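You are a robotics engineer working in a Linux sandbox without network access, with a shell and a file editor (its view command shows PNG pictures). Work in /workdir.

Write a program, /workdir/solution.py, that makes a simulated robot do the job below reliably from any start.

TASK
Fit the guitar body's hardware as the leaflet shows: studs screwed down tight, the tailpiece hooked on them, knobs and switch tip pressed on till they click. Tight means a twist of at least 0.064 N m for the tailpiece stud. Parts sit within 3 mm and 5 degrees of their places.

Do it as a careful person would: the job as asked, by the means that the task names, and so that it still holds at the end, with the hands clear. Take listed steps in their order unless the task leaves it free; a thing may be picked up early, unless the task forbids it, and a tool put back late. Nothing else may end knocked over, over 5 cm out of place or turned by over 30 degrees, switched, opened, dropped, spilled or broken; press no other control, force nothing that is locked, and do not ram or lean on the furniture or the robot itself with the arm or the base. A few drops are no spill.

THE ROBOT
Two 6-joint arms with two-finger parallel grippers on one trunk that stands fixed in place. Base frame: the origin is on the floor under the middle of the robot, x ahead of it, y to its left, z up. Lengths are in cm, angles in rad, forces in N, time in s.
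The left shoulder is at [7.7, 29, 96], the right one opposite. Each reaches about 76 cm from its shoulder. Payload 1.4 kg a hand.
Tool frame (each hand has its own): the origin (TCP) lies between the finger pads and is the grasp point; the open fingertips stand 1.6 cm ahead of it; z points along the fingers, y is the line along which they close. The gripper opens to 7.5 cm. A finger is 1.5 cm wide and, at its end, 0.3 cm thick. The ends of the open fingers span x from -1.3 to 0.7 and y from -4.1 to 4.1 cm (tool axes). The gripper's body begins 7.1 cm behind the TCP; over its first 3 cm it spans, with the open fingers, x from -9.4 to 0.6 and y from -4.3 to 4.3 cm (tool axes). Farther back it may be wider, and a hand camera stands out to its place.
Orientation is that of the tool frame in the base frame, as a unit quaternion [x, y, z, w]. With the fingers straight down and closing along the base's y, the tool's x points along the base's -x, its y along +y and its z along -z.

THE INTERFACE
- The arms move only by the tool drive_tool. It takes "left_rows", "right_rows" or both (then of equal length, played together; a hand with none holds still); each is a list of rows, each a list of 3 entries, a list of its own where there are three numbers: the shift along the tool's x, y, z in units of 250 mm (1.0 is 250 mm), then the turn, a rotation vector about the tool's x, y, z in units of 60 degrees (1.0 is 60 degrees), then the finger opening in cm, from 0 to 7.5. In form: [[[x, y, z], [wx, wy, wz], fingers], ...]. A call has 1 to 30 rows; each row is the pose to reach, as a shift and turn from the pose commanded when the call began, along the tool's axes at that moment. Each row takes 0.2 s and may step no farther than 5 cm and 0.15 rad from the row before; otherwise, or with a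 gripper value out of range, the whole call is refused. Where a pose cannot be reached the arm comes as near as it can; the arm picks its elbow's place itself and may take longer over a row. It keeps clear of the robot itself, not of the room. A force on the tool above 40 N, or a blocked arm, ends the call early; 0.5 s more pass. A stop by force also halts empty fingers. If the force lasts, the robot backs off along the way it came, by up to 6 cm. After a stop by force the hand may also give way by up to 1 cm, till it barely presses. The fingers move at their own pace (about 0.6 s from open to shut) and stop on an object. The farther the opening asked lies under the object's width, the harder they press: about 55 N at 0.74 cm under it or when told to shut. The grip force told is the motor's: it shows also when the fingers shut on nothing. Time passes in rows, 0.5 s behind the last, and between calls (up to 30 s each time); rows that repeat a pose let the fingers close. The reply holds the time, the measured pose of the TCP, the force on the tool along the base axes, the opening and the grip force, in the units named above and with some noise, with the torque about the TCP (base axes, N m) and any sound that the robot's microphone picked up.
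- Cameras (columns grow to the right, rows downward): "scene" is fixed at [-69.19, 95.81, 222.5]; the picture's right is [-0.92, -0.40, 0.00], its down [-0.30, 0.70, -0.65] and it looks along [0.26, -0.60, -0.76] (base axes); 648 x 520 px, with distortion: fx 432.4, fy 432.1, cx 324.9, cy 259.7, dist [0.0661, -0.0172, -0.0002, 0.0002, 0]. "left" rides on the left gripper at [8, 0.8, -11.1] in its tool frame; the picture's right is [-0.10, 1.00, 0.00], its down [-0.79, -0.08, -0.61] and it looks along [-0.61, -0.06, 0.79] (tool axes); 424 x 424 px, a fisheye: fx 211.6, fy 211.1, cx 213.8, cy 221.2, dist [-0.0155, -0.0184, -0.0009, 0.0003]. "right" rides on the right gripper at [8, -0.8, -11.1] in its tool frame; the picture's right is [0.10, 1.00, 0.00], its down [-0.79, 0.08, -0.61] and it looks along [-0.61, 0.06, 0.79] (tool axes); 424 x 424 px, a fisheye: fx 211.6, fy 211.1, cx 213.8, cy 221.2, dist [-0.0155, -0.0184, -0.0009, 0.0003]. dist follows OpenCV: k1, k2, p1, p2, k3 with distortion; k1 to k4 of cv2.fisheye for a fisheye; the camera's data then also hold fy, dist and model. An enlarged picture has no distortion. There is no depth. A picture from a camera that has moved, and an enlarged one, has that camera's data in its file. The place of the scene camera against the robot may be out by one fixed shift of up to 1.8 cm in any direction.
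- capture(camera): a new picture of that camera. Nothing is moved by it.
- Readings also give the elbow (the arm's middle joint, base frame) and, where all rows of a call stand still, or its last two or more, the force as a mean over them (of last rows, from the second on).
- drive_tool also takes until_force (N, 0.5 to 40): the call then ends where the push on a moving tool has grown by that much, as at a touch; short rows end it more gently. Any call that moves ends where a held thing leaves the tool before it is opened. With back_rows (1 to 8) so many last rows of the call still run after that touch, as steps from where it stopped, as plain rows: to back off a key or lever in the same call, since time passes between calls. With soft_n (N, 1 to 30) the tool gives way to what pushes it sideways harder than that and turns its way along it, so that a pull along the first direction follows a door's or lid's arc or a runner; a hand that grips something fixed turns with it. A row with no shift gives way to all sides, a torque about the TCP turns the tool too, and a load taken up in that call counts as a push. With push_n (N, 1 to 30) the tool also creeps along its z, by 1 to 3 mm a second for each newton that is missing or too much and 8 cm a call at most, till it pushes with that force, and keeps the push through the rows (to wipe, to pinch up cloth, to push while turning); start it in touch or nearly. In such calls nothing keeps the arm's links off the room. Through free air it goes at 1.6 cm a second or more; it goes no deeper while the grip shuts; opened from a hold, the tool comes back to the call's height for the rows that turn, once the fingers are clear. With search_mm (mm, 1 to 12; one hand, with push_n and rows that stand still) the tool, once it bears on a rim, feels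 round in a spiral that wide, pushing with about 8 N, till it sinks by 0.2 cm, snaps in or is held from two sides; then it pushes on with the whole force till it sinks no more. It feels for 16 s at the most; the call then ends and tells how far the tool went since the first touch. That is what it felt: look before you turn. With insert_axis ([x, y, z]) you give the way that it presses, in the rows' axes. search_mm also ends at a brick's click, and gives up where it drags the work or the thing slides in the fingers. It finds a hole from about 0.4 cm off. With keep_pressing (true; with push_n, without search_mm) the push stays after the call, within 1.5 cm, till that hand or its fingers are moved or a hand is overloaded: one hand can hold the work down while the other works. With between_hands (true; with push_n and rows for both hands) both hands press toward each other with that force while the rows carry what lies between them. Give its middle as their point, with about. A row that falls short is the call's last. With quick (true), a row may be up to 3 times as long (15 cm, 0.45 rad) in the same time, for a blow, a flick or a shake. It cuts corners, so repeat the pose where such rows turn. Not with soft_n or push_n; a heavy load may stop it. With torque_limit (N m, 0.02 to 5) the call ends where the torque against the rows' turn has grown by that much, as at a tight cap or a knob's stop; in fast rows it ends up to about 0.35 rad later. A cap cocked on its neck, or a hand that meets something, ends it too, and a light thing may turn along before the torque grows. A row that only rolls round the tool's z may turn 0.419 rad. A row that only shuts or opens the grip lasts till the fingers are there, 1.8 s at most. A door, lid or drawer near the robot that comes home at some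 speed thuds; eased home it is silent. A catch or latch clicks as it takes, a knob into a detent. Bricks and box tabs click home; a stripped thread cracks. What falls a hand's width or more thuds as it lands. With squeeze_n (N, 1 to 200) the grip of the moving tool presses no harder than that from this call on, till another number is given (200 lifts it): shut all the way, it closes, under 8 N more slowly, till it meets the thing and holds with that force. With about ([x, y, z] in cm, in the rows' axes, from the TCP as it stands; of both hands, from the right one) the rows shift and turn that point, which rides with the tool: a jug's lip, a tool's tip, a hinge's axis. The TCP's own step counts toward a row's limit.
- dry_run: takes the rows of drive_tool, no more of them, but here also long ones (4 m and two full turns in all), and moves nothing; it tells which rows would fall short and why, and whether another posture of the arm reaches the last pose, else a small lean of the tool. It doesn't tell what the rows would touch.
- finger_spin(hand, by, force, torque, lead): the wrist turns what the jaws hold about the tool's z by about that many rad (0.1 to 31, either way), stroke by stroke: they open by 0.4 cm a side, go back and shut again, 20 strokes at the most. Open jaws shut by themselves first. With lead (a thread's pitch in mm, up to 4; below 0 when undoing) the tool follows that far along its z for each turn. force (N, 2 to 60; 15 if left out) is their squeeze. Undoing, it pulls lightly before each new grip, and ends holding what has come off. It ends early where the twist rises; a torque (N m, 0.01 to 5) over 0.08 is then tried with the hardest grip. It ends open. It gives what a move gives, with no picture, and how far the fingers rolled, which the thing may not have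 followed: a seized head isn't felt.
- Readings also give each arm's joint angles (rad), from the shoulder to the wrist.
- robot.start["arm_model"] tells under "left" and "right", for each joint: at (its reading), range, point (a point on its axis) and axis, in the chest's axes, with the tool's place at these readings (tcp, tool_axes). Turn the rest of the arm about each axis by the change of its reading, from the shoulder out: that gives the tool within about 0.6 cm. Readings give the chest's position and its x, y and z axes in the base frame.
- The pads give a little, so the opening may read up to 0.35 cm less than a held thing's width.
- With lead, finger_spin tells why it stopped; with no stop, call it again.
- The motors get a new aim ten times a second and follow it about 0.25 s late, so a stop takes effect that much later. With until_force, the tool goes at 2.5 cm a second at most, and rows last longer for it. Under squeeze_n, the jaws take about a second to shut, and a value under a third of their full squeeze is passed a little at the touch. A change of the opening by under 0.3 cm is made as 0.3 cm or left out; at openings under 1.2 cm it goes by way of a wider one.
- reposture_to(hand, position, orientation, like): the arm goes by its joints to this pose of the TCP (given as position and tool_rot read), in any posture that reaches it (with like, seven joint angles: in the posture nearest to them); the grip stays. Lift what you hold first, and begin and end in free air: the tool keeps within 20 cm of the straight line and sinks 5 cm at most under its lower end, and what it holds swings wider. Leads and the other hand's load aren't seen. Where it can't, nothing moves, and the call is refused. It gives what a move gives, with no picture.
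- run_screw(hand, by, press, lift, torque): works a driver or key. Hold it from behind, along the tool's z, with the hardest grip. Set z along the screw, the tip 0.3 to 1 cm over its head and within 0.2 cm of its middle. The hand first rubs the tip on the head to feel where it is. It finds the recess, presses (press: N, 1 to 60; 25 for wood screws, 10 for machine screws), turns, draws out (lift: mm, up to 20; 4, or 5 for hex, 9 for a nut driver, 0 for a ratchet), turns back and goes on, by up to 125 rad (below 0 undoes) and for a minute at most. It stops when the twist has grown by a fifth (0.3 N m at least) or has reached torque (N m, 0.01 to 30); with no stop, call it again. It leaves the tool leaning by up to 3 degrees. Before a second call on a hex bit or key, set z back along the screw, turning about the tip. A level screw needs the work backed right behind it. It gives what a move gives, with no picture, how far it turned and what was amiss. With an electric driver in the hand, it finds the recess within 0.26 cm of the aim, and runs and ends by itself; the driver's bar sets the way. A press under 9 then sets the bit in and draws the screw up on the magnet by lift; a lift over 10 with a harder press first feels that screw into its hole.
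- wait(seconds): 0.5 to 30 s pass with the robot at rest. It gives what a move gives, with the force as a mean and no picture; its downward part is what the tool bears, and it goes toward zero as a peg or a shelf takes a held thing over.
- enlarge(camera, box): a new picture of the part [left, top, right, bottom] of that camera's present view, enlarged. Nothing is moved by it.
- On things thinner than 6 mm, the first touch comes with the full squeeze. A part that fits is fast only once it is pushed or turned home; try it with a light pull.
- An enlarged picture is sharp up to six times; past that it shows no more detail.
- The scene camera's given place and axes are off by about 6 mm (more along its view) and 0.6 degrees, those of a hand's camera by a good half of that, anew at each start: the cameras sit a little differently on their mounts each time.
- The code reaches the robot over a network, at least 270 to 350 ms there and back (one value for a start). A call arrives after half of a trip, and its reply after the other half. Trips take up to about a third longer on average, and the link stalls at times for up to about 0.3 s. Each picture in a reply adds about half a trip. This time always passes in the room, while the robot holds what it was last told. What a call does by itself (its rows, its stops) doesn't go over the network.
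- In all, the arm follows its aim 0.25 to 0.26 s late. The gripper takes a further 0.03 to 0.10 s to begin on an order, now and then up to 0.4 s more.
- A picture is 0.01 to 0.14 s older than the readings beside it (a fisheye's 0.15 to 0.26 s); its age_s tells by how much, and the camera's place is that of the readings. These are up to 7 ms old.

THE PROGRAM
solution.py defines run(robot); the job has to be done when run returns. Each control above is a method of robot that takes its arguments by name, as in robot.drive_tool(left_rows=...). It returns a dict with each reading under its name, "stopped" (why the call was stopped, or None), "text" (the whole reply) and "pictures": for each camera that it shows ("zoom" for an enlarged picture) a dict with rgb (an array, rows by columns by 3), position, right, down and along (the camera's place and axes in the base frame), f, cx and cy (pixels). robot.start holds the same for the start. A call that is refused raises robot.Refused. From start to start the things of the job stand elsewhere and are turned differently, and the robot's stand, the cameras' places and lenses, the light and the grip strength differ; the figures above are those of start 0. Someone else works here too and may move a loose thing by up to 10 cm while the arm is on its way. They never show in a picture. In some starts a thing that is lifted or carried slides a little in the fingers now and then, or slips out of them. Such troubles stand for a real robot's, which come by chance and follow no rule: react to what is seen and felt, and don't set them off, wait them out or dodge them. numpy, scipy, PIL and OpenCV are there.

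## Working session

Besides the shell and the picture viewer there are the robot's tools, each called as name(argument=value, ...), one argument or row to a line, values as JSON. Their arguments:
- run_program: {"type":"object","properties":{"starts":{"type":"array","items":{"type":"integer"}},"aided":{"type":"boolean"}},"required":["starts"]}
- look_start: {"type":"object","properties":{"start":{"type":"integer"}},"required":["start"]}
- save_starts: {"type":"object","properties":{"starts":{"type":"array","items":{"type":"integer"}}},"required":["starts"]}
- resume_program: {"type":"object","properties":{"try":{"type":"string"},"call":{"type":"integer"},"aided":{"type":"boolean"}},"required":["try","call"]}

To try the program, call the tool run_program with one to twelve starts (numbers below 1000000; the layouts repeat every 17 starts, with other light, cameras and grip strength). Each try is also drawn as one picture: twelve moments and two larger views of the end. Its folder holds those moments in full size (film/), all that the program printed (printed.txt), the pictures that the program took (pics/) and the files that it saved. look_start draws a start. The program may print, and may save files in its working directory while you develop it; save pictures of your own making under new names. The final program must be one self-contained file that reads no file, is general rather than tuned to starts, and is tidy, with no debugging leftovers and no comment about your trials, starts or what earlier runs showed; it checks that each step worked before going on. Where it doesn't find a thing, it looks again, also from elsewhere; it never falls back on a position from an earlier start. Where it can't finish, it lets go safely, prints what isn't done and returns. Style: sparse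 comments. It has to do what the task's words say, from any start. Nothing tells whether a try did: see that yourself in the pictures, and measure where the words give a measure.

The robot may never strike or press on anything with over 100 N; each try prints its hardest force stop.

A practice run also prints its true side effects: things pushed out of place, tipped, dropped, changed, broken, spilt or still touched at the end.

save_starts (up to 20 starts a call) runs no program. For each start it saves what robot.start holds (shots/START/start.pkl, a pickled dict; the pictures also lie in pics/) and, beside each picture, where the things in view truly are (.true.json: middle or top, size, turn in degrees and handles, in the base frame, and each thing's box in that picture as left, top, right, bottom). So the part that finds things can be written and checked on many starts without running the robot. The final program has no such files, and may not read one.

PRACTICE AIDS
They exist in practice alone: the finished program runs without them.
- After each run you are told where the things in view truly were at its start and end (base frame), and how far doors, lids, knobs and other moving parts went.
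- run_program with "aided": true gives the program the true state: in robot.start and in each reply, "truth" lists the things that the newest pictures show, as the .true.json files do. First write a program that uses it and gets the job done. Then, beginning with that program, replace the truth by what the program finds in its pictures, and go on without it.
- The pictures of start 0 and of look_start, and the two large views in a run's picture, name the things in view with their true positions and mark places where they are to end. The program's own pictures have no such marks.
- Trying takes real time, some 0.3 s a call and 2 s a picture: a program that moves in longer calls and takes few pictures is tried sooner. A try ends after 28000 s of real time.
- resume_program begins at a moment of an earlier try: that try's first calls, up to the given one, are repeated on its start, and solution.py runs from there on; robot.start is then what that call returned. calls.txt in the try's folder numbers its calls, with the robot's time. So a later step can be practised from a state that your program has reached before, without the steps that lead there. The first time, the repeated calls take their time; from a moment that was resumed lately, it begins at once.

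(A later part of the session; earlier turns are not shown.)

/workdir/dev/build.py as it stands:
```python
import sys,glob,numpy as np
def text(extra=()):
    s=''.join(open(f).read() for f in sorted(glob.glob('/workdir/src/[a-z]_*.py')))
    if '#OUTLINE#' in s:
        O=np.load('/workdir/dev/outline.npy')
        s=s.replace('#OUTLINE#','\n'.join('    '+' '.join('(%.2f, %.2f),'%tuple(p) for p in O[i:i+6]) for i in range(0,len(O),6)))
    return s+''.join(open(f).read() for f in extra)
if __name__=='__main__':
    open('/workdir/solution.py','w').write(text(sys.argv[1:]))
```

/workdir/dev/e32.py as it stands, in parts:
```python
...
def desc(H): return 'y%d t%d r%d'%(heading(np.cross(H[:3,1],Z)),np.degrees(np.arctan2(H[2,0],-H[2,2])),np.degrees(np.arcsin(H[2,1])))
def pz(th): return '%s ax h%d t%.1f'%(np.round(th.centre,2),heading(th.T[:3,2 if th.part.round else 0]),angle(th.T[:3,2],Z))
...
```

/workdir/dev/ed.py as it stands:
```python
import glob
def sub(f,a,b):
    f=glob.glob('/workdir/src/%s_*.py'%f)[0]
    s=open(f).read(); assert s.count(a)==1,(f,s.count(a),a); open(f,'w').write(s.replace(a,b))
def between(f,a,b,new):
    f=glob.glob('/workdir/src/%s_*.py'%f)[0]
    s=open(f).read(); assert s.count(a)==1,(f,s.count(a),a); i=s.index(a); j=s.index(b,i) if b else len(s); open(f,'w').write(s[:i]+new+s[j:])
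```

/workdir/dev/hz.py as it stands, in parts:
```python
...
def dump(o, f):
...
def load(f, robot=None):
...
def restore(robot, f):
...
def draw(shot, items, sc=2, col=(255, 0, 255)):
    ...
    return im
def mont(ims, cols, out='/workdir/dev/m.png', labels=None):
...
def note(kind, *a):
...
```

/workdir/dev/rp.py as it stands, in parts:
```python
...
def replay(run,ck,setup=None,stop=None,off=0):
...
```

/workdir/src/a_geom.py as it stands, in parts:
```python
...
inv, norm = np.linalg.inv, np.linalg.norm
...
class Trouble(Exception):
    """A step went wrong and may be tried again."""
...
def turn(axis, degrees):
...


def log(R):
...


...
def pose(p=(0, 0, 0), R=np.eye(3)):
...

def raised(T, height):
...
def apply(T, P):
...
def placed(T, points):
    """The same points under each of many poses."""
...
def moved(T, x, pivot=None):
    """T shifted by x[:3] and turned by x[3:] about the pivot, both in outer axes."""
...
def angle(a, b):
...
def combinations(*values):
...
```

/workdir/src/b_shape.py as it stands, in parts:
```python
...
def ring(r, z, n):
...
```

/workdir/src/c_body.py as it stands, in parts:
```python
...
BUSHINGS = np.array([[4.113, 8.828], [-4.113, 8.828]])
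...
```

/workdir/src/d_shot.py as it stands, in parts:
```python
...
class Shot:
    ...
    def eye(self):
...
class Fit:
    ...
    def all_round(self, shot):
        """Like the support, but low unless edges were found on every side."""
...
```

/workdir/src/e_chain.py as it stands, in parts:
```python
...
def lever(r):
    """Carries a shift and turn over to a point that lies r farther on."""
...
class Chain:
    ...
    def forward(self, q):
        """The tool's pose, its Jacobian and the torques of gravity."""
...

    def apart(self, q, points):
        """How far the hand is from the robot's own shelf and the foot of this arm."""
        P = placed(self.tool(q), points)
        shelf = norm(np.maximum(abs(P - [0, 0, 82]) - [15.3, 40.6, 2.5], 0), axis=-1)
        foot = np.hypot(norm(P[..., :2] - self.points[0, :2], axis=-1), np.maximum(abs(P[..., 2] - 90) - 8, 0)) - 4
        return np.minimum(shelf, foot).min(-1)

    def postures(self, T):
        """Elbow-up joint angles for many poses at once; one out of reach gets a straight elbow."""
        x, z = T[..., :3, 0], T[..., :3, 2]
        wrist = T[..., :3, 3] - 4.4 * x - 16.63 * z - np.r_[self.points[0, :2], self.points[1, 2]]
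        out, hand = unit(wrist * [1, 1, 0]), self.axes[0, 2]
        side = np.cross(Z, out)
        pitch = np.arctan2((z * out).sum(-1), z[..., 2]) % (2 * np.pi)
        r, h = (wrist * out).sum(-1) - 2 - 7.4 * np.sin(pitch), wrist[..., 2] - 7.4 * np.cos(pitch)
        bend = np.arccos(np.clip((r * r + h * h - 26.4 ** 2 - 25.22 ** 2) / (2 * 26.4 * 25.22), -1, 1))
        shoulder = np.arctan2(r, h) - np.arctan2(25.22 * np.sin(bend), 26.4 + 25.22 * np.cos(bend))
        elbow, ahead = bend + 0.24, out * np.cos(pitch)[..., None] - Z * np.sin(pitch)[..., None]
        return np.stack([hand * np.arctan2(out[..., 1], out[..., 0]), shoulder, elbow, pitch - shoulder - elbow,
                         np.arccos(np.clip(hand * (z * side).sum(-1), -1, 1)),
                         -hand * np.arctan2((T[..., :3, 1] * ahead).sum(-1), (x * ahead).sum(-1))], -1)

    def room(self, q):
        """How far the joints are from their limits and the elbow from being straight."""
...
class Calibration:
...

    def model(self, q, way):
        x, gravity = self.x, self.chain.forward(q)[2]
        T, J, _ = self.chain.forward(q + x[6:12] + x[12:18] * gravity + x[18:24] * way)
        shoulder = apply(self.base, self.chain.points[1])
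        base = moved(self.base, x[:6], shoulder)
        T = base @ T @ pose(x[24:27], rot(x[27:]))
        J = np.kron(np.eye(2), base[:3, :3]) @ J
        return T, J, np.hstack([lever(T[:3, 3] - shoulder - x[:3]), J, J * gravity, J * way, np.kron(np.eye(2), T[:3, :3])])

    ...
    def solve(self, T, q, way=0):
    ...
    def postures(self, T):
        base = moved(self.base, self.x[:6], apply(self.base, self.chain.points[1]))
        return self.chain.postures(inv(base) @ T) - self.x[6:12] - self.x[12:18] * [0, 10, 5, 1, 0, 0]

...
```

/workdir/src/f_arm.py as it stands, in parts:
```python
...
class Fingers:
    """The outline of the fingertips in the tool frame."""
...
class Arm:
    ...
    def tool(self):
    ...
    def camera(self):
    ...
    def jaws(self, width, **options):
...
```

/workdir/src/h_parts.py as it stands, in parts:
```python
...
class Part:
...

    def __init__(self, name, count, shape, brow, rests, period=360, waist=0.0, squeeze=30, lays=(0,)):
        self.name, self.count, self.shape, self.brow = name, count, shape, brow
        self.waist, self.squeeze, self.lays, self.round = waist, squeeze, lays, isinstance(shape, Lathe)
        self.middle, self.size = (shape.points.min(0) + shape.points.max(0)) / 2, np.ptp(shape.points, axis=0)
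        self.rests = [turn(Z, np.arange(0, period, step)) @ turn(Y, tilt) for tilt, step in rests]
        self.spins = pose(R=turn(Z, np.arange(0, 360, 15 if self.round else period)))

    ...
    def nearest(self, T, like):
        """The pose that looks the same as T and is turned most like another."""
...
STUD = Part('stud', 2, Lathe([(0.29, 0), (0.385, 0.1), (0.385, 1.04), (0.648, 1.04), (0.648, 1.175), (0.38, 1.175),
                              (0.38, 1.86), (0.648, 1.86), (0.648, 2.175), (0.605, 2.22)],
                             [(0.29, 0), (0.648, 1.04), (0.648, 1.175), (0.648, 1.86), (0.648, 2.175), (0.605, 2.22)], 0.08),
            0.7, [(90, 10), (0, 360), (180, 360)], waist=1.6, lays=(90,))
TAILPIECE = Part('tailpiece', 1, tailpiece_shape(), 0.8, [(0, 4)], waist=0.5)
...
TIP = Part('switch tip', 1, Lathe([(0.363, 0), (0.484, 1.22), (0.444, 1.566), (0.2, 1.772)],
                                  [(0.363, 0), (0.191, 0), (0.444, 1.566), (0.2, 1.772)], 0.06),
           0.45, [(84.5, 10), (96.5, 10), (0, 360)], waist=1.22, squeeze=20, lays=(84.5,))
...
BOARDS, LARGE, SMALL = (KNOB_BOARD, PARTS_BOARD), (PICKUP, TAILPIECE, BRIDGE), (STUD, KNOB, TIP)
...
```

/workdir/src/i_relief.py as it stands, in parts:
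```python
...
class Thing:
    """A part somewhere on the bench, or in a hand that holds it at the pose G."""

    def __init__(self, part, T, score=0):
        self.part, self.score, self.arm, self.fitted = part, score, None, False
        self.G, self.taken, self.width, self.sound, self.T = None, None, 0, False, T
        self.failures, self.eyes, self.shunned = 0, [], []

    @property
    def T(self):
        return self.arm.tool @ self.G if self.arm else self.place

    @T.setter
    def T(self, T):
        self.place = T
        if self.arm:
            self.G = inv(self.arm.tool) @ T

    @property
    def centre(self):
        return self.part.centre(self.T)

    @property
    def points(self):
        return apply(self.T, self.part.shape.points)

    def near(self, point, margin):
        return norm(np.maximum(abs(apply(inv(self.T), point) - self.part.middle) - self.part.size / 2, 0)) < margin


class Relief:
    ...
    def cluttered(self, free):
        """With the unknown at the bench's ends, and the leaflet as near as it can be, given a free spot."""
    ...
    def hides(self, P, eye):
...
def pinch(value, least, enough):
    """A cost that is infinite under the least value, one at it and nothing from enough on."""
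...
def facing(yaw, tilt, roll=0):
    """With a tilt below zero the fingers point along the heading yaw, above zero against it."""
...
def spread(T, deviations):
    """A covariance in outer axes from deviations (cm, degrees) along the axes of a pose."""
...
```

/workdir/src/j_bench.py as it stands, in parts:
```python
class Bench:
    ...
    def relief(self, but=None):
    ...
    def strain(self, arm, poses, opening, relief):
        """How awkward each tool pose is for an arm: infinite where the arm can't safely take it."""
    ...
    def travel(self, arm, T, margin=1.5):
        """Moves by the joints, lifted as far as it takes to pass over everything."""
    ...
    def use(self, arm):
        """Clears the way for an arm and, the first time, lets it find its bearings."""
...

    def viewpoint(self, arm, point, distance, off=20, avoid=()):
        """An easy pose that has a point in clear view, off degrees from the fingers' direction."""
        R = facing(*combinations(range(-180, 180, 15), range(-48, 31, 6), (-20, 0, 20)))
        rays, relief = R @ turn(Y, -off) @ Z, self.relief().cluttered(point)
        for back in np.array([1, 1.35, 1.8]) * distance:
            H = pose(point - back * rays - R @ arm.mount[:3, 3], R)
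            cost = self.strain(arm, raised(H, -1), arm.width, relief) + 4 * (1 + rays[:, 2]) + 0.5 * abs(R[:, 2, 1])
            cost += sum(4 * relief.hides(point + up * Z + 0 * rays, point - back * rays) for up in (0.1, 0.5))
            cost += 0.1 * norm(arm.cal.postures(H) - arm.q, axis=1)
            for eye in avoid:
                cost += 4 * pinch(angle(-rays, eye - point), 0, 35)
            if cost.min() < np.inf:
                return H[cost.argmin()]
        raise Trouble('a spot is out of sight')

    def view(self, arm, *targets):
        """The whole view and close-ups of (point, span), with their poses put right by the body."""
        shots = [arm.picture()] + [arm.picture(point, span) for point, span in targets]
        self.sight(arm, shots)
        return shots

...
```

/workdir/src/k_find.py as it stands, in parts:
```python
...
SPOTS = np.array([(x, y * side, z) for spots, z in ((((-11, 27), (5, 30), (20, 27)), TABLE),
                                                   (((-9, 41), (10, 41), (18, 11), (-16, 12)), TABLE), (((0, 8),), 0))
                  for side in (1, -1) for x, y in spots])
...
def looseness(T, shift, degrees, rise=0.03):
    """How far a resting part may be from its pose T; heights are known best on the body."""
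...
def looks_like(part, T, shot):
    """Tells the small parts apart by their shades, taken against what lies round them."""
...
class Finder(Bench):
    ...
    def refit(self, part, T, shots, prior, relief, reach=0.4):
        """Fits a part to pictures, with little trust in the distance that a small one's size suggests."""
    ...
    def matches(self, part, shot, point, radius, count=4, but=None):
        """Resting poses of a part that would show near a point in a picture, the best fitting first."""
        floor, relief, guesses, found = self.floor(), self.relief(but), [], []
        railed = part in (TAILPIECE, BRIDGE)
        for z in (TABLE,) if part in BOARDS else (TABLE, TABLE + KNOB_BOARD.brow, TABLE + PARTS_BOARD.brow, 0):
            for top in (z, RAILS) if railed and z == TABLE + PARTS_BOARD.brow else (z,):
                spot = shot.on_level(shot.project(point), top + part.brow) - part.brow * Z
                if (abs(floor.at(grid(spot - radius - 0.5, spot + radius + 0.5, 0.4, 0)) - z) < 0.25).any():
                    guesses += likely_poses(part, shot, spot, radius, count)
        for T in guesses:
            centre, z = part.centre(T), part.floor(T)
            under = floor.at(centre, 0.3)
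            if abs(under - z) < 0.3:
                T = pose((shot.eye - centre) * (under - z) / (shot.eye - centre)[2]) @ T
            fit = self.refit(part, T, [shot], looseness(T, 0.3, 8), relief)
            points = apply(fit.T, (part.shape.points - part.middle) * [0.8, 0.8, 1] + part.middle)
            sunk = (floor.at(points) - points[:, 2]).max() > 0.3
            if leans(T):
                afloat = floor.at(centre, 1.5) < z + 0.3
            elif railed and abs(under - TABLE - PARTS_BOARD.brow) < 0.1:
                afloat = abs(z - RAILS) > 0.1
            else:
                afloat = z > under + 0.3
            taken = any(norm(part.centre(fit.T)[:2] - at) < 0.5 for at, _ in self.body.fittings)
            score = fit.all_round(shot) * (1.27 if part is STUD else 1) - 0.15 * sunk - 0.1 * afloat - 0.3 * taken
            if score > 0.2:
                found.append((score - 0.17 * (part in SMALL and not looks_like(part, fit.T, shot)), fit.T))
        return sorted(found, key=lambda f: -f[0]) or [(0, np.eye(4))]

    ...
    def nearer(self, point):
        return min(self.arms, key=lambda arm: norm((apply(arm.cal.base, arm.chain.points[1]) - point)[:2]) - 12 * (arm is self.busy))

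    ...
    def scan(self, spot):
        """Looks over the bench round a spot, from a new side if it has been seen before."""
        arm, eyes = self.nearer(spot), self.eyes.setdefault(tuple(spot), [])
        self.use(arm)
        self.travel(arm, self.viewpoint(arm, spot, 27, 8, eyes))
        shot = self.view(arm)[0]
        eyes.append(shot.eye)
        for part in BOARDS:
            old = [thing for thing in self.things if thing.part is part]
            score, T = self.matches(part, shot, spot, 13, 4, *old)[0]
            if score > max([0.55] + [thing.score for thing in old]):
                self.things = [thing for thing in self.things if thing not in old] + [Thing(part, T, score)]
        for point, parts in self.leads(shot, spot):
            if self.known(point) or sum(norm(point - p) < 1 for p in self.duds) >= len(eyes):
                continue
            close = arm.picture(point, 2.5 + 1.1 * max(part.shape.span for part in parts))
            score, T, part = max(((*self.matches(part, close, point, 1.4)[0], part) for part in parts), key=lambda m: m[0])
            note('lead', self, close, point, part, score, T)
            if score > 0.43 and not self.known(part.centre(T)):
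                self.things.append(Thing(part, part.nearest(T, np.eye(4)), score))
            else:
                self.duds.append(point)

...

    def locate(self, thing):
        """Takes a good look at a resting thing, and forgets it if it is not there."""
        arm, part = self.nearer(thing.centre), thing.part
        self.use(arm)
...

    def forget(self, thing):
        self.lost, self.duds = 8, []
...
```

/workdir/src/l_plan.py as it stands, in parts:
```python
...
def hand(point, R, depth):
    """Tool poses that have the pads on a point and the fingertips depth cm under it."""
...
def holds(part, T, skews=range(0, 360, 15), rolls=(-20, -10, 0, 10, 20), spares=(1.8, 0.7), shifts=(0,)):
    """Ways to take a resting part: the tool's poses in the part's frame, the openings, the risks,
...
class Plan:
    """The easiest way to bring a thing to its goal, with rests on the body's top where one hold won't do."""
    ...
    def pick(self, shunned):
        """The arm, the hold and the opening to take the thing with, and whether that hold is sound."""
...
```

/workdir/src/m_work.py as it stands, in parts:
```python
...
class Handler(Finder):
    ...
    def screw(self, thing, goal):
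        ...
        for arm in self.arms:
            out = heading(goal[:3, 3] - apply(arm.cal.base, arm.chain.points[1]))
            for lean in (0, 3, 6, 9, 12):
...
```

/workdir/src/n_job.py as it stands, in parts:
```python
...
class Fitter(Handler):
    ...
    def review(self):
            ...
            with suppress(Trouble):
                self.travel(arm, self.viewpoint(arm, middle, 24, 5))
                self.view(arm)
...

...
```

View /workdir/dev/m.png

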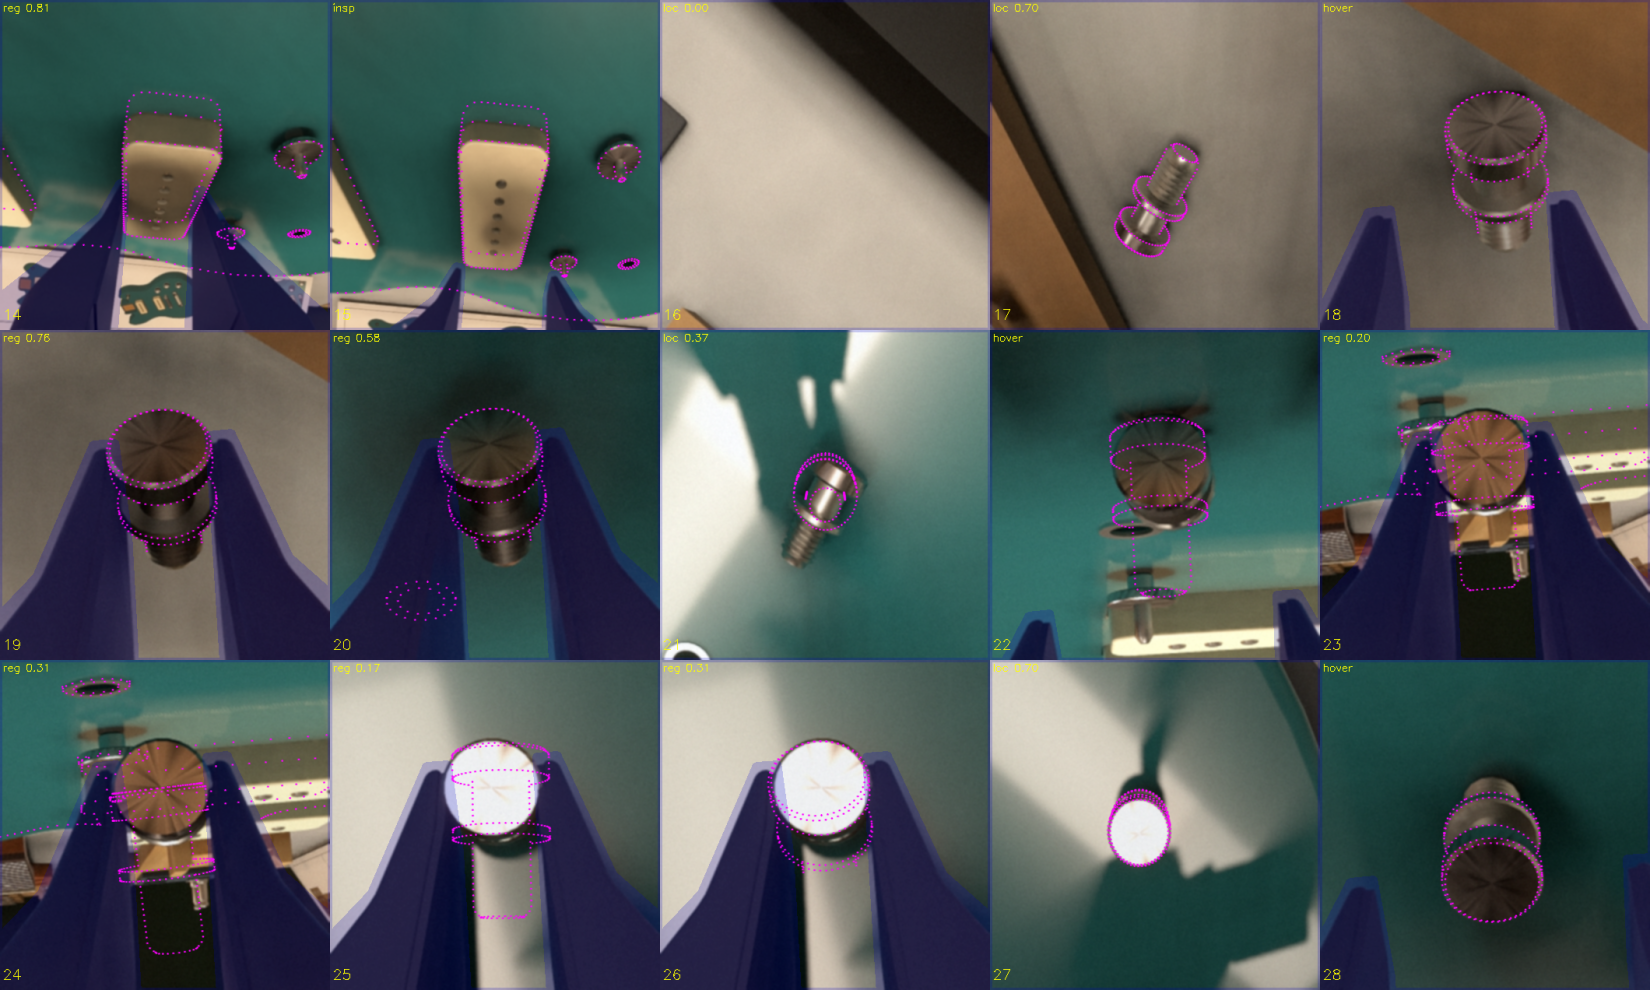

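```bash
cd /workdir/dev; cat > t50.py <<'E'
from rp import *
import cv2
def setup(G,b):
    def loc(b,th,close,score,T):
        G['LAST']=(b,th,close,th.T.copy())
        print('locate',b.robot.n,score)
    G['NOTES'].clear(); G['NOTES']['locate']=loc
G,b=replay('041',2,setup,stop=226)
globals().update({k:v for k,v in G.items() if not k.startswith('__')})
b,th,close,T0=G['LAST']; part=th.part
print(pz(Thing(part,T0)))
th.arm=None; th.T=T0
fit=b.refit(part,T0,[close],spread(np.eye(4),[0.3,0.3,0.2,6,6,8]),b.relief(th),0.6); print('stayed',fit.all_round(close),pz(Thing(part,fit.T)))
ims=[draw(close,[(part.shape,T0)],1),draw(close,[(part.shape,fit.T)],1)]
for s,T in b.matches(part,close,part.centre(T0),1.8,4,th)[:6]:
    print(s,pz(Thing(part,T)),looks_like(part,T,close)); ims.append(draw(close,[(part.shape,T)],1))
mont(ims,4)
E
python3 t50.py 2>&1 | tail -20; cat pl.py
```

```text
== seat 2 stud real 0
locate 196 0
Trying again: the stud is gone
locate 200 0.7045679453614425
locate 225 0.3710699551260562
[-3.64 13.99  0.68] ax h99 t89.8
stayed 0.4328208615463707 [-3.83 13.9   0.65] ax h100 t95.6
0.3710699551260562 [-4.   14.44  1.11] ax h-32 t178.2 True
0.2837152069617358 [-3.93 14.03  0.64] ax h-100 t90.5 True
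0.24864730544305727 [-3.49 14.44  0.64] ax h-163 t91.2 True
from zm import *
import time
START=pickle.load(open('/workdir/shots/0/start.pkl','rb'))
HEAD=pickle.load(open('head.pkl','rb'))
class FR: start=START
def world(k,cls=Finder):
    b=cls(FR()); b.things=boards(k)
    for A in b.arms: A.cal.restart(pose(-DB[k][0]))
    for n,c,yaw,tilt,*_ in truths(k):
        if n not in PARTS or 'board' in n: continue
        p=PARTS[n]
        if p.round: R=turn(Z,HEAD[k].get(tuple(c),0))@turn(Y,84.5 if n=='switch tip' else tilt)
        else: R=turn(Z,yaw+90)
        T=p.resting(R,np.r_[c[:2],0]); z=c[2]-p.centre(T)[2]
        z=min((TABLE,MAT,-3.37,RAILS),key=lambda v:abs(v-z)); b.things.append(Thing(p,raised(T,z)))
    return b
GOALS=[(PICKUP,np.r_[c,-1.2]) for c in CAVITIES]+[(STUD,np.r_[c,-.18]) for c in BUSHINGS]+[(TAILPIECE,[0,8.9,.13]),(BRIDGE,[0,4.216,.7])]+[(KNOB,np.r_[c,.55]) for c in POTS]+[(TIP,np.r_[SWITCH,1.])]
def desc(H): return 'y%d t%d r%d'%(heading(np.cross(H[:3,1],Z)),np.degrees(np.arctan2(H[2,0],-H[2,2])),np.degrees(np.arcsin(H[2,1])))
if __name__=='__main__':
  LINE=[];COST=[]
  NOTES['pick']=lambda s,cost,arm,K,o,r: (LINE.append('[%s %.1f %s o%.1f %s]'%(arm.side[0],cost,desc(s.thing.T@K),o,'s'*int(r))),COST.append((cost,r)))
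  for k in map(int,sys.argv[1:]):
    b=world(k); ST=[]
    for part,g in GOALS:
        t0=time.time(); th=[t for t in b.things if t.part is part and not t.fitted][0]; P=Plan(b,th,pose(g)); LINE[:]=['%-6s (%.0f,%.0f)'%(part.name[-6:],*th.centre[:2])]; COST[:]=[]
        try:
            for _ in range(5):
                arm,K,o,th.sound=P.pick([]); b.busy=arm; T=th.T; th.arm=arm; th.G=inv(K)
                T,final=P.place(); th.arm=None; th.T=T
                LINE.append('->%s %s'%('G' if final else '(%.0f,%.0f)'%tuple(th.centre[:2]),desc(T@K)))
                if final: break
        except Trouble as e: LINE.append('!!! %s'%e); COST.append((99,0)); th.arm=None
        th.T=pose(g); th.fitted=True
        if part is STUD: th.T=raised(th.T,-.74)
        ST.append(len(COST)); (max(c for c,r in COST)>float(os.environ.get('MIN',0)) or COST[0][1]>2.5) and print(' '.join(LINE))
    print('== layout',k,''.join(map(str,ST)))
```

View /workdir/dev/m.png

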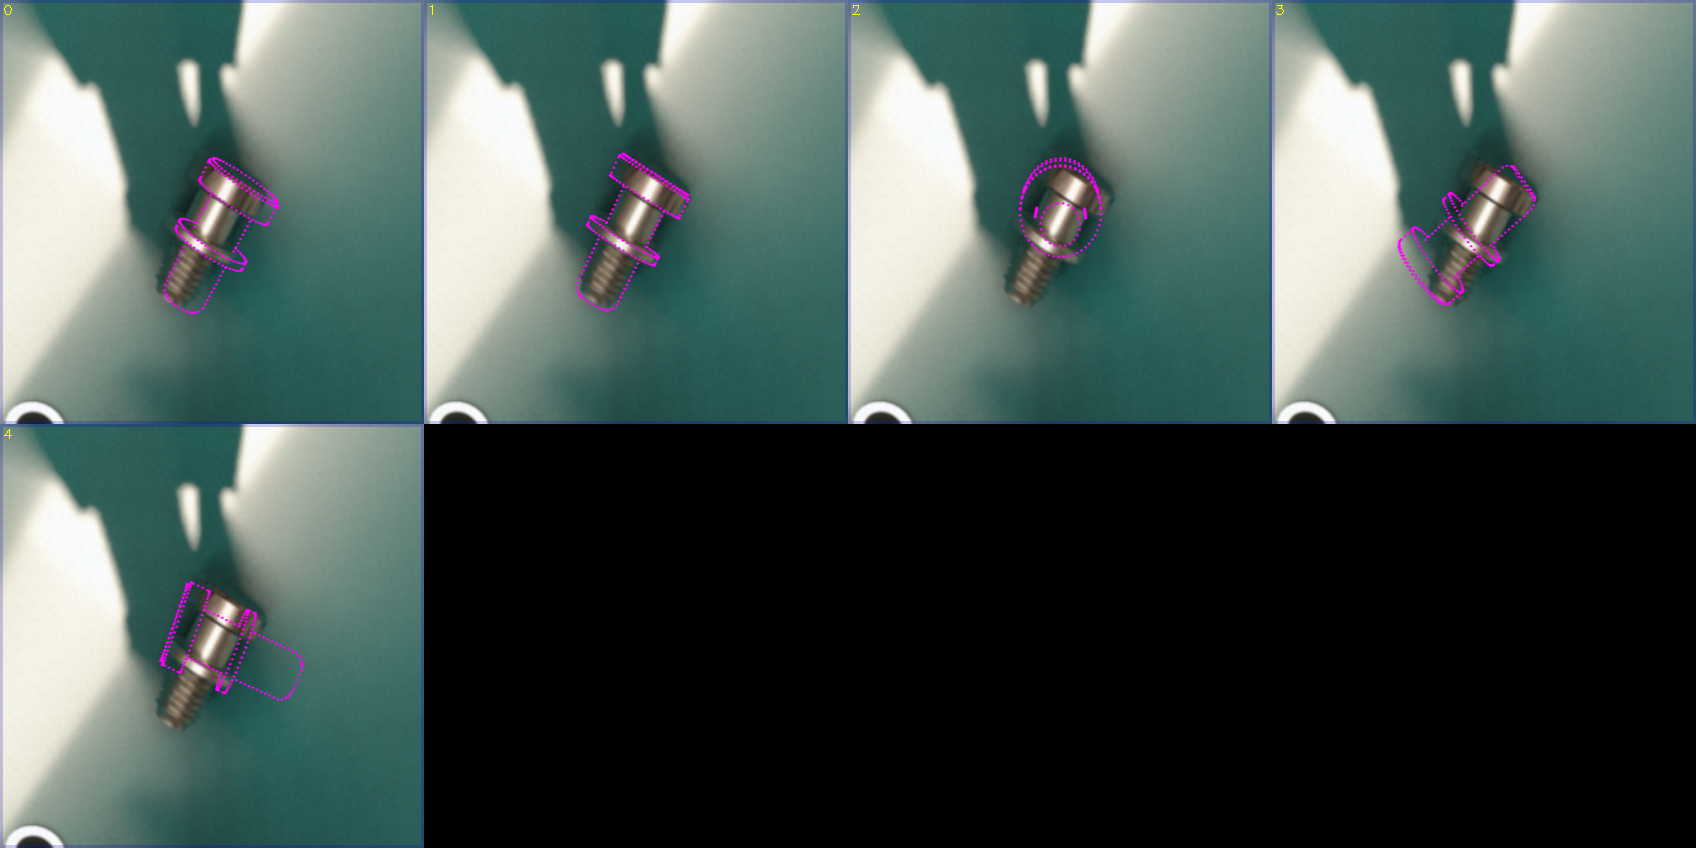

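```bash
cd /workdir/dev; cat > p42.py <<'E'
from ed import *
between('e',"    def apart(self, q, points):","    def postures(self, T):\n        \"\"\"Elbow",'''    def off_robot(self, P):
        """How far points are from the robot's own shelf and the foot of this arm."""
        shelf = norm(np.maximum(abs(P - [0, 0, 82]) - [15.3, 40.6, 2.5], 0), axis=-1)
        foot = np.hypot(norm(P[..., :2] - self.points[0, :2], axis=-1), np.maximum(abs(P[..., 2] - 90) - 8, 0)) - 4
        return np.minimum(shelf, foot)

    def apart(self, q, points):
        return self.off_robot(placed(self.tool(q), points)).min(-1)

''')
sub('e',"""    def model(self, q, way):
        x, gravity = self.x, self.chain.forward(q)[2]
        T, J, _ = self.chain.forward(q + x[6:12] + x[12:18] * gravity + x[18:24] * way)
        shoulder = apply(self.base, self.chain.points[1])
        base = moved(self.base, x[:6], shoulder)
""","""    @property
    def shoulder(self):
        return apply(self.base, self.chain.points[1])

    @property
    def stand(self):
        return moved(self.base, self.x[:6], self.shoulder)

    def model(self, q, way):
        x, gravity, base = self.x, self.chain.forward(q)[2], self.stand
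        T, J, _ = self.chain.forward(q + x[6:12] + x[12:18] * gravity + x[18:24] * way)
""")
sub('e',"lever(T[:3, 3] - shoulder - x[:3])","lever(T[:3, 3] - self.shoulder - x[:3])")
sub('e',"""        base = moved(self.base, self.x[:6], apply(self.base, self.chain.points[1]))
        return self.chain.postures(inv(base) @ T)""","""        return self.chain.postures(inv(self.stand) @ T)""")
sub('k',"norm((apply(arm.cal.base, arm.chain.points[1]) - point)[:2])","norm((arm.cal.shoulder - point)[:2])")
sub('m',"apply(arm.cal.base, arm.chain.points[1])","arm.cal.shoulder")
between('j',"    def viewpoint(self","    def view(self",'''    def viewpoint(self, arm, point, distance, radius, avoid=()):
        """An easy pose that has the surroundings of a point in clear view, from another side than some eyes."""
        R = facing(*combinations(range(-180, 180, 15), range(-48, 31, 6), (-20, 0, 20)))
        relief, options = self.relief().cluttered(point), []
        around = apply(inv(arm.cal.stand), point + ring(radius, 0, 6)[:, 0])
        for price, back, off, aside in ((0, 1, 10, 0), (1, 1, 0, 25), (1, 1, 0, -25), (1.5, 1.35, 10, 0), (2, 1.35, 0, 25),
                                        (2, 1.35, 0, -25), (3.5, 1.8, 10, 0)):
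            if all(cost > price + 3 for cost, _ in options):
                rays = R @ turn(Y, -off) @ turn(X, aside) @ Z
                eyes = point - back * distance * rays
                H = pose(eyes - R @ arm.mount[:3, 3], R)
                cost = price + self.strain(arm, raised(H, -1), arm.width, relief) + 4 * (1 + rays[:, 2])
                cost += 0.5 * abs(R[:, 2, 1]) + 0.1 * norm(arm.cal.postures(H) - arm.q, axis=1)
                cost += sum(4 * relief.hides(point + up * Z + 0 * rays, eyes) for up in (0.1, 0.5))
                sights = np.linspace(around, apply(inv(arm.cal.stand), eyes)[:, None], 16)[2:]
                cost += 15 * (arm.chain.off_robot(sights).min(0) < 0.8).mean(1)
                cost += sum(4 * pinch(angle(-rays, eye - point), 0, 35) for eye in avoid)
                options.append((cost.min(), H[cost.argmin()]))
        cost, H = min(options, key=lambda o: o[0])
        if cost == np.inf:
            raise Trouble('a spot is out of sight')
        return H

''')
sub('k',"self.viewpoint(arm, spot, 27, 8, eyes)","self.viewpoint(arm, spot, 27, 7, eyes[-2:])")
sub('n',"self.viewpoint(arm, middle, 24, 5)","self.viewpoint(arm, middle, 24, 8)")
sub('k',"fit.all_round(shot) * (1.27 if part is STUD else 1)","fit.all_round(shot) / part.contrast")
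sub('h',"waist=0.0, squeeze=30, lays=(0,)):","waist=0.0, squeeze=30, lays=(0,), contrast=1.0):")
sub('h',"self.name, self.count, self.shape, self.brow = name, count, shape, brow","self.name, self.count, self.shape, self.brow, self.contrast = name, count, shape, brow, contrast")
sub('h',"waist=1.6, lays=(90,))","waist=1.6, lays=(90,), contrast=0.79)")
between('k',"    def locate(self, thing):","    def forget(self",'''    def glance(self, thing):
        """The likeliest pose of a resting thing in a close view from a new side, with its score."""
        arm, part = self.nearer(thing.centre), thing.part
        self.use(arm)
        self.travel(arm, self.viewpoint(arm, thing.centre, 12 + part.shape.span * 0.6, 1, thing.eyes[-2:]))
        whole, close = self.view(arm, (thing.centre, 3 + 1.1 * part.shape.span))
        for board in self.things:
            if board.part in BOARDS and board.near(thing.centre, 5):
                fit = self.refit(board.part, board.T, [whole], looseness(board.T, 0.3, 1), self.relief(board), 0.8)
                board.T = fit.T if fit.support > 0.55 else board.T
        fit = self.refit(part, thing.T, [close], spread(np.eye(4), [0.3, 0.3, 0.2, 6, 6, 8]), self.relief(thing), 0.6)
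        stayed = fit.all_round(close) / part.contrast - (0.2 if part is TIP else 0.08), fit.T
        score, T = max(self.matches(part, close, thing.centre, 1.8, 7, thing)[0], stayed, key=lambda m: m[0])
        note('locate', self, thing, close, score, T)
        return score, T

    def locate(self, thing):
        """Looks at a resting thing until its pose is plain, and forgets it if it is not there."""
        score, T = self.glance(thing)
        for least in (0, 0.3):
            if least <= score < 0.5:
                thing.eyes.append(self.busy.camera[:3, 3])
                score, T = max((score, T), self.glance(thing), key=lambda m: m[0])
        if score < 0.36:
            self.forget(thing)
        thing.T, thing.score = thing.part.nearest(T, thing.T), max(score, thing.score)

''')
E
python3 p42.py; cat zm.py | head -30; cat S.py
cat > t51.py <<'E'
import build,time
exec(build.text(['hz.py','e32.py']))
import pickle
class FR: start=load('/workdir/runs/041_start28/log.pkl')[0]
b=restore(FR(),'041_start28/s2')
for th in b.things:
    if th.fitted or th.part in BOARDS: continue
    A=b.nearer(th.centre); eyes=[]
    for k in range(3):
        t=time.time(); H=b.viewpoint(A,th.centre,12+th.part.shape.span*.6,1,eyes[-2:]); e=(H@A.mount)[:3,3]; eyes.append(e)
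        print(th.part.name,desc(H),np.round(e-th.centre,1),'%.2f'%(time.time()-t))
for s in SPOTS[[0,3,6]]:
    A=b.nearer(s); eyes=[]
    for k in range(3):
        t=time.time(); H=b.viewpoint(A,s,27,7,eyes[-2:]); e=(H@A.mount)[:3,3]; eyes.append(e)
        print(s,desc(H),np.round(e-s,1),'%.2f'%(time.time()-t))
th=b.things[1]; P=Plan(b,th,pose(np.r_[BUSHINGS[0],-.18])); P.pick([])
E
python3 t51.py
```

```text
from sc import *
import glob
PARTS={p.name:p for p in (PICKUP,STUD,TAILPIECE,BRIDGE,KNOB,TIP,KNOB_BOARD,PARTS_BOARD)}
ZM=[]
for d in sorted(glob.glob('/workdir/runs/035_start*')):
    k=int(d.split('start')[1])%17
    for side,p,s,C in load(d+'/zoom.pkl'):
        for x in [s]+[c[3] for c in C]: x.rgb=x.rgb.astype(np.float32); x.seen=x.seen.astype(np.float32)
        for n,sc,c,z in C:
            ray=unit(c-s.eye); dd,t=min(((norm(np.cross(t[1]-s.eye,ray)),t) for t in truths(k) if t[0] in PARTS and 'board' not in t[0]),key=lambda x:x[0])
            ZM.append((k,n,sc,c,s,z,t if dd<1.3 else None))
def boards(k):
    return [Thing(PARTS[t[0]],pose([t[1][0],t[1][1],TABLE],turn(Z,t[2]+90))) for t in truths(k) if 'board' in t[0] and t[0] in PARTS]
def fake(k,cls=None):
    b=(cls or Finder).__new__(cls or Finder); b.body=Body(); b.ground=GROUND; b.things=boards(k); return b
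GROUND=Relief.bare(Body())
def look_of(shot,part,T):
    """mean colour inside and around"""
    hull=cv2.convexHull(np.round(shot.project(apply(T,part.shape.points))).astype(np.int32)); m=cv2.fillConvexPoly(np.zeros(shot.seen.shape,np.uint8),hull,1)
    n=int(.15*shot.scale(part.centre(T)))*2+1; inn=(cv2.erode(m,np.ones((n,n)))>0)&(shot.seen>.5); out=(cv2.dilate(m,np.ones((4*n,4*n)))>0)&~(cv2.dilate(m,np.ones((n,n)))>0)&(shot.seen>.5)
    return shot.rgb[inn],shot.rgb[out]
import build
exec(compile(build.text(['/workdir/dev/hz.py']),'sol','exec'))Traceback (most recent call last):
  File "/workdir/dev/t51.py", line 5, in <module>
    b=restore(FR(),'041_start28/s2')
  File "<string>", line 1987, in restore
  File "<string>", line 1961, in __init__
AttributeError: 'FR' object has no attribute 'Refused'
```

```bash
cd /workdir/dev; sed -i "s/^class FR: start=\(.*\)$/class FR: Refused=Exception; start=\1/" t51.py; python3 t51.py
```

```text
stud y45 t18 r0 [ 1.8  1.8 18.1] 0.25
stud y-75 t-42 r-20 [ 6.1 10.1  6.6] 0.28
stud y0 t6 r-20 [ 1.7 -1.6 18.1] 0.27
tailpiece y-75 t12 r0 [ 0.2 -0.6 18.2] 0.12
tailpiece y-59 t-18 r0 [-4.3  7.4 16.1] 0.15
tailpiece y0 t-24 r0 [-10.2   0.   15.1] 0.21
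bridge y-14 t6 r0 [-1.2  0.3 17.3] 0.12
bridge y-59 t-24 r0 [-4.9  8.4 14.4] 0.15
bridge y-14 t-24 r0 [-9.4  2.5 14.4] 0.21
stud y-75 t-18 r-20 [-2.3  3.3 12.9] 0.19
stud y-29 t-18 r0 [-8.3 -4.1 15.8] 0.22
stud y-105 t-24 r0 [ 2.   7.3 11.2] 0.22
knob y-45 t6 r0 [-0.7  0.7 13.7] 0.28
knob y75 t-18 r0 [-1.7 -6.2 12.2] 0.29
knob y-59 t-24 r0 [-3.9  6.7 11.4] 0.28
switch tip y14 t-6 r20 [-2.4 -5.1 11.9] 0.17
switch tip y-14 t-6 r20 [-0.9  1.5 13.1] 0.25
switch tip y105 t-18 r0 [ 6.4 -2.1 11.4] 0.25
knob y59 t-18 r0 [-3.2 -5.6 12.2] 0.20
knob y105 t-29 r0 [ 2.3 -8.6 10.6] 0.20
knob y29 t-36 r0 [-8.6 -5.   9.6] 0.20
knob y29 t-12 r0 [-4.5 -2.6 12.8] 0.23
knob y59 t-18 r20 [ 0.4 -7.7 11.4] 0.22
knob y45 t-36 r0 [-7.  -7.   9.6] 0.23
[-11.   27.   -4.4] y-29 t12 r0 [ 0.8 -0.5 27. ] 0.24
[-11.   27.   -4.4] y-75 t-18 r0 [-3.3 12.2 23.8] 0.25
[-11.   27.   -4.4] y59 t-18 r0 [ -6.3 -11.   23.8] 0.25
[-11.  -27.   -4.4] y-14 t12 r0 [ 0.9 -0.2 27. ] 0.23
[-11.  -27.   -4.4] y-29 t-18 r0 [-11.    6.3  23.8] 0.23
[-11.  -27.   -4.4] y75 t-18 r0 [ -3.3 -12.2  23.8] 0.23
[-9.  41.  -4.4] y-29 t6 r0 [-1.6  0.9 26.9] 0.06
[-9.  41.  -4.4] y0 t-24 r0 [-15.1   0.   22.4] 0.06
[-9.  41.  -4.4] y-14 t-12 r-20 [-7.6 10.9 23.5] 0.06Traceback (most recent call last):
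  File "/workdir/dev/t51.py", line 17, in <module>
    th=b.things[1]; P=Plan(b,th,pose(np.r_[BUSHINGS[0],-.18])); P.pick([])
                                                                ~~~~~~^^^^
  File "<string>", line 1538, in pick
Trouble: no hold of the stud will do
```

```bash
cd /workdir/dev; MIN=7 python3 pl.py 11 16 2>&1 | tail; cat > t52.py <<'E'
import build,time
exec(build.text(['hz.py','e32.py']))
class FR: Refused=Exception; start=load('/workdir/runs/041_start28/log.pkl')[0]
b=restore(FR(),'041_start28/s2')
th=b.things[1]; A=b.left; print(pz(th), inv(A.cal.stand)@np.r_[th.centre,1])
K,o,risk,sound=holds(STUD,th.T,rolls=(-30,-20,-10,0,10,20,30)); H=th.T@K
rel=b.relief(th).cluttered(th.centre)
q=A.cal.postures(H); room=np.minimum(A.chain.room(q),A.chain.room(A.cal.postures(raised(H,2.5)))+.02); ap=A.chain.apart(q,Fingers(4).points()[::3])
print(A.chain.range.T)
i=np.argsort(-np.minimum(room/.06,ap/3.1))[:25]
st=b.strain(A,H[i],o[i],rel)
for k,j in enumerate(i): print(desc(H[j]),'o%.1f'%o[j],'risk %.1f'%risk[j],'room %.2f apart %.1f'%(room[j],ap[j]),np.round(q[j],2),st[k])
E
python3 t52.py
```

```text
stud   (-17,23) [l 12.3 y-1 t21 r0 o3.2 ] ->(7,7) y-125 t21 r0 [l 1.5 y-19 t-48 r0 o3.1 s] ->G y90 t41 r0
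== layout 11 1122111112
stud   (-18,15) [l 11.0 y56 t29 r0 o4.3 ] ->(0,14) y-120 t30 r0 [l 1.4 y0 t-51 r0 o3.1 s] ->G y45 t38 r0
== layout 16 1112111111
[-16.89  23.27  -3.78] ax h-73 t88.6 [16.334 30.663 74.898  1.   ]
[[-2.583 -1.536  0.035 -1.536  0.035 -2.059]
 [ 3.019  2.059  3.054  1.536  3.107  2.059]]
y1 t45 r0 o3.2 risk 4.7 room 0.60 apart 4.1 [-0.03  0.85  2.15  0.88  1.65 -0.02] inf
y1 t45 r0 o4.3 risk 4.0 room 0.60 apart 4.1 [-0.03  0.85  2.15  0.88  1.65 -0.02] inf
y1 t42 r0 o3.2 risk 4.6 room 0.65 apart 3.9 [-0.03  0.8   2.2   0.83  1.65 -0.02] inf
y1 t42 r0 o4.3 risk 3.9 room 0.65 apart 3.9 [-0.03  0.8   2.2   0.83  1.65 -0.02] inf
y-13 t45 r9 o3.1 risk 7.0 room 0.62 apart 3.9 [0.2  0.85 2.17 0.86 1.79 0.08] inf
y-13 t45 r9 o4.2 risk 6.3 room 0.62 apart 3.9 [0.2  0.85 2.17 0.86 1.79 0.08] inf
y1 t45 r9 o3.2 risk 5.5 room 0.60 apart 3.8 [0.04 0.86 2.14 0.89 1.72 0.15] inf
y1 t45 r9 o4.3 risk 4.8 room 0.60 apart 3.8 [0.04 0.86 2.14 0.89 1.72 0.15] inf
y1 t45 r-10 o4.5 risk 4.8 room 0.59 apart 3.7 [-0.1   0.86  2.14  0.89  1.57 -0.19] inf
y1 t45 r-10 o3.4 risk 5.5 room 0.59 apart 3.7 [-0.1   0.86  2.14  0.89  1.57 -0.19] inf
y1 t39 r0 o4.3 risk 3.8 room 0.69 apart 3.7 [-0.03  0.75  2.25  0.78  1.65 -0.02] inf
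y1 t39 r0 o3.2 risk 4.5 room 0.69 apart 3.7 [-0.03  0.75  2.25  0.78  1.65 -0.02] inf
y-13 t45 r0 o4.3 risk 5.5 room 0.62 apart 3.7 [ 0.13  0.85  2.16  0.87  1.72 -0.09] inf
y-13 t45 r0 o3.2 risk 6.2 room 0.62 apart 3.7 [ 0.13  0.85  2.16  0.87  1.72 -0.09] inf
y1 t42 r9 o4.3 risk 4.7 room 0.64 apart 3.7 [0.05 0.81 2.19 0.84 1.72 0.15] inf
y1 t42 r9 o3.2 risk 5.4 room 0.64 apart 3.7 [0.05 0.81 2.19 0.84 1.72 0.15] inf
y1 t45 r20 o3.3 risk 8.0 room 0.57 apart 3.6 [0.11 0.89 2.12 0.92 1.79 0.33] inf
y1 t45 r20 o4.4 risk 7.3 room 0.57 apart 3.6 [0.11 0.89 2.12 0.92 1.79 0.33] inf
y1 t42 r-10 o4.5 risk 4.7 room 0.63 apart 3.6 [-0.11  0.81  2.19  0.85  1.57 -0.19] inf
y1 t42 r-10 o3.4 risk 5.4 room 0.63 apart 3.6 [-0.11  0.81  2.19  0.85  1.57 -0.19] inf
y-13 t42 r0 o3.2 risk 6.1 room 0.66 apart 3.5 [ 0.12  0.79  2.21  0.82  1.72 -0.1 ] inf
y-13 t42 r0 o4.3 risk 5.4 room 0.66 apart 3.5 [ 0.12  0.79  2.21  0.82  1.72 -0.1 ] inf
y1 t45 r29 o3.4 risk 12.1 room 0.53 apart 3.5 [0.17 0.94 2.08 0.96 1.86 0.5 ] inf
y1 t45 r29 o4.5 risk 11.4 room 0.53 apart 3.5 [0.17 0.94 2.08 0.96 1.86 0.5 ] inf
y1 t36 r0 o4.3 risk 3.7 room 0.73 apart 3.5 [-0.03  0.69  2.3   0.74  1.64 -0.02] inf
```

```bash
cd /workdir/dev; grep -l dry_run *.py; grep -l "itself\|own body\|collid" ../runs/*/printed.txt ../runs/*/log.txt 2>/dev/null | head; ls -t | head -40
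```

```text
e18.py
t52.py
t51.py
p42.py
m.png
t50.py
e33.py
e32.py
p41.py
t2.py
lg.py
rp.py
cut.py
v.sh
t3.py
m1.png
hz.py
ed.py
t1.py
q17.py
q16.py
q15.py
pl.py
q14.py
head.pkl
q13.py
q11.py
q12.py
q10.py
q9.py
q8.py
rows.pkl
q6.py
q7.py
zm.py
q5.py
e31.py
q4.py
q3.py
q2.py
sc.py
```

```bash
cd /workdir/dev; cat e18.py | head -40; for d in ../runs/*; do grep -l "dry_run" $d/calls.txt 2>/dev/null; done; grep -h "out of reach\|fell short\|clear of" ../runs/*/printed.txt ../runs/*/log.txt 2>/dev/null | cut -c1-260 | sort | uniq | head -20
```

```text
import re
@guarded
def run(robot):
    b=work(Bench(robot)); out=[]
    for A,s in ((b.left,1),(b.right,-1)):
        T0=A.chain.tool(A.q)
        for y in (5,30,44) if s>0 else (-20,):
          for yaw,tilt in ((0,-45),(0,-20),(0,0),(0,25),(80,0),(-80,0),(180,0)):
            for z in (75.5,80,85,92):
                Rm=turn(Z,yaw+(-40 if y==5 else 0))@turn(Y,tilt)@DOWN
                xs=np.linspace(36,9,28); Ts=[pose([x,y,z],Rm) for x in xs]
                room=A.chain.room(A.chain.postures(np.array(Ts)))
                if room[0]<0: continue
                rows=[[list(D[:3,3]/25),list(log(D[:3,:3])*3/np.pi),7.5] for D in [inv(T0)@T for T in Ts]]
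                try: r=robot.dry_run(**{A.side+'_rows':rows})
                except robot.Refused as e: print(e); continue
                out.append((A.side,y,yaw,tilt,z,Ts,room,r['text']))
    dump(out,'dry.pkl'); print(out[0][-1]); print(out[5][-1])
../runs/024_start1/calls.txt
    raise Trouble('a pose is out of reach')
   #100 right hand out of reach, approached as far as the arm can: row 16 (row 16: the arm would meet the robot's body; short by 0.4 cm and 0.0 rad)
   #200 right hand out of reach, approached as far as the arm can: row 2 (row 2: the arm would meet the robot's body; short by 1.6 cm and 0.017 rad)
   #453 left hand out of reach, approached as far as the arm can: row 22 (row 22: the arm would meet the robot's body; short by 0.3 cm and 0.122 rad)
   #58 right hand out of reach, approached as far as the arm can: row 8 (row 8: the arm would meet the other arm; short by 3.0 cm and 0.052 rad)
<run_path>.Trouble: a pose is out of reach
```

```bash
cd /workdir/dev; cat > e34.py <<'E'
@guarded
def run(robot):
    b=restore(robot,'041_start28/s0'); th=b.things[1]; A=b.left; b.use(A)
    b.travel(A,pose(th.centre+[7,0,9],facing(0,0)),3); b.view(A); A.jaws(2.5)
    out=[]; T0=A.chain.tool(A.aim)
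    for yaw,tilt,roll in zip(*combinations((-105,-73,-45,-15,0,15,45,75,107),(-30,-10,10,20,30),(-30,-15,0,15,30))):
        H=hand(th.centre[None],facing(yaw,tilt,roll)[None],.5)[0]
        qs=[A.cal.solve(U,A.cal.postures(U)) for U in (pose([7,0,9])@H,pose([4,0,3])@H,pose([2,0,0])@H,pose([1,0,0])@H,H,pose([-1,0,0])@H)]
        if any(q is None for q in qs) or A.chain.room(qs[4])<.03: continue
        ap=[A.chain.apart(q,Fingers(4).points()[::3]) for q in qs]
        if ap[3]<.3: continue
        rows=[[list(D[:3,3]/25),list(log(D[:3,:3])*3/np.pi),2.5] for D in [inv(T0)@A.chain.tool(q) for q in qs]]
        try: r=robot.dry_run(left_rows=rows)
        except robot.Refused as e: print(e); continue
        out.append((yaw,tilt,roll,qs,r['text'])); print(yaw,tilt,roll,np.round(ap[2:],1),r['text'][:400].replace('\n','|'))
    dump(out,'dry.pkl')
E
cd ..; python3 dev/build.py dev/hz.py dev/e32.py dev/e34.py
```

```text
(no output)
```

resume_program(
  try="041_start28",
  call=64,
  aided=true,
)

```text
start 28: the program ran to its end; ended at 160 s after 76 calls; force stops 0; side effects: none; picture: runs/042_start28/film.png
truly, at the start (base frame, cm): soapbar pickup middle [55.5, -17.7, 75.1], turned 6.0 degrees; soapbar pickup middle [37.7, -24.2, 75.1], turned -178.0 degrees; tailpiece middle [41.5, 34.1, 77.0], turned -90.0 degrees; bridge middle [41.5, 39.5, 76.9], turned -90.0 degrees; tailpiece stud middle [50.7, 34.8, 74.6], turned 44.0 degrees; tailpiece stud middle [17.8, 31.2, 74.6], turned 106.0 degrees; control knob middle [24.4, -14.3, 75.8], turned -116.0 degrees; control knob middle [49.8, -16.0, 74.8], turned -32.0 degrees; control knob middle [45.1, -27.1, 74.8], turned -1.0 degrees; switch tip middle [24.5, -28.7, 74.4], turned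 -142.0 degrees; knob board middle [26.4, -19.2, 74.8], turned -91.0 degrees; guitar body middle [34.5, 8.0, 77.3], turned -90.0 degrees; parts board middle [35.0, 37.0, 75.1], turned -90.0 degrees; leaflet middle [68.0, 10.1, 87.3], turned -95.0 degrees
truly, at the end (base frame, cm): soapbar pickup middle [55.5, -17.7, 75.1], turned 6.0 degrees; soapbar pickup middle [37.7, -24.2, 75.1], turned -178.0 degrees; tailpiece middle [41.5, 34.1, 77.0], turned -90.0 degrees; bridge middle [41.5, 39.5, 76.9], turned -90.0 degrees; tailpiece stud middle [50.7, 34.8, 74.6], turned 44.0 degrees; tailpiece stud middle [17.8, 31.2, 74.6], turned 106.0 degrees; control knob middle [24.4, -14.3, 75.8], turned -116.0 degrees; control knob middle [49.8, -16.0, 74.8], turned -32.0 degrees; control knob middle [45.1, -27.1, 74.8], turned -1.0 degrees; switch tip middle [24.5, -28.7, 74.4], turned -142.0 degrees; parts board middle [35.0, 37.0, 75.1], turned -90.0 degrees; bass ukulele neck middle [24.0, -59.5, 75.4], turned -90.0 degrees; guitar body middle [34.5, 8.0, 77.3], turned -90.0 degrees; purple power plug middle [33.5, 58.5, 74.6], turned -90.0 degrees; purple power lead middle [23.7, 62.5, 74.3]; purple power plug middle [33.5, 66.5, 74.6], turned -90.0 degrees
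```

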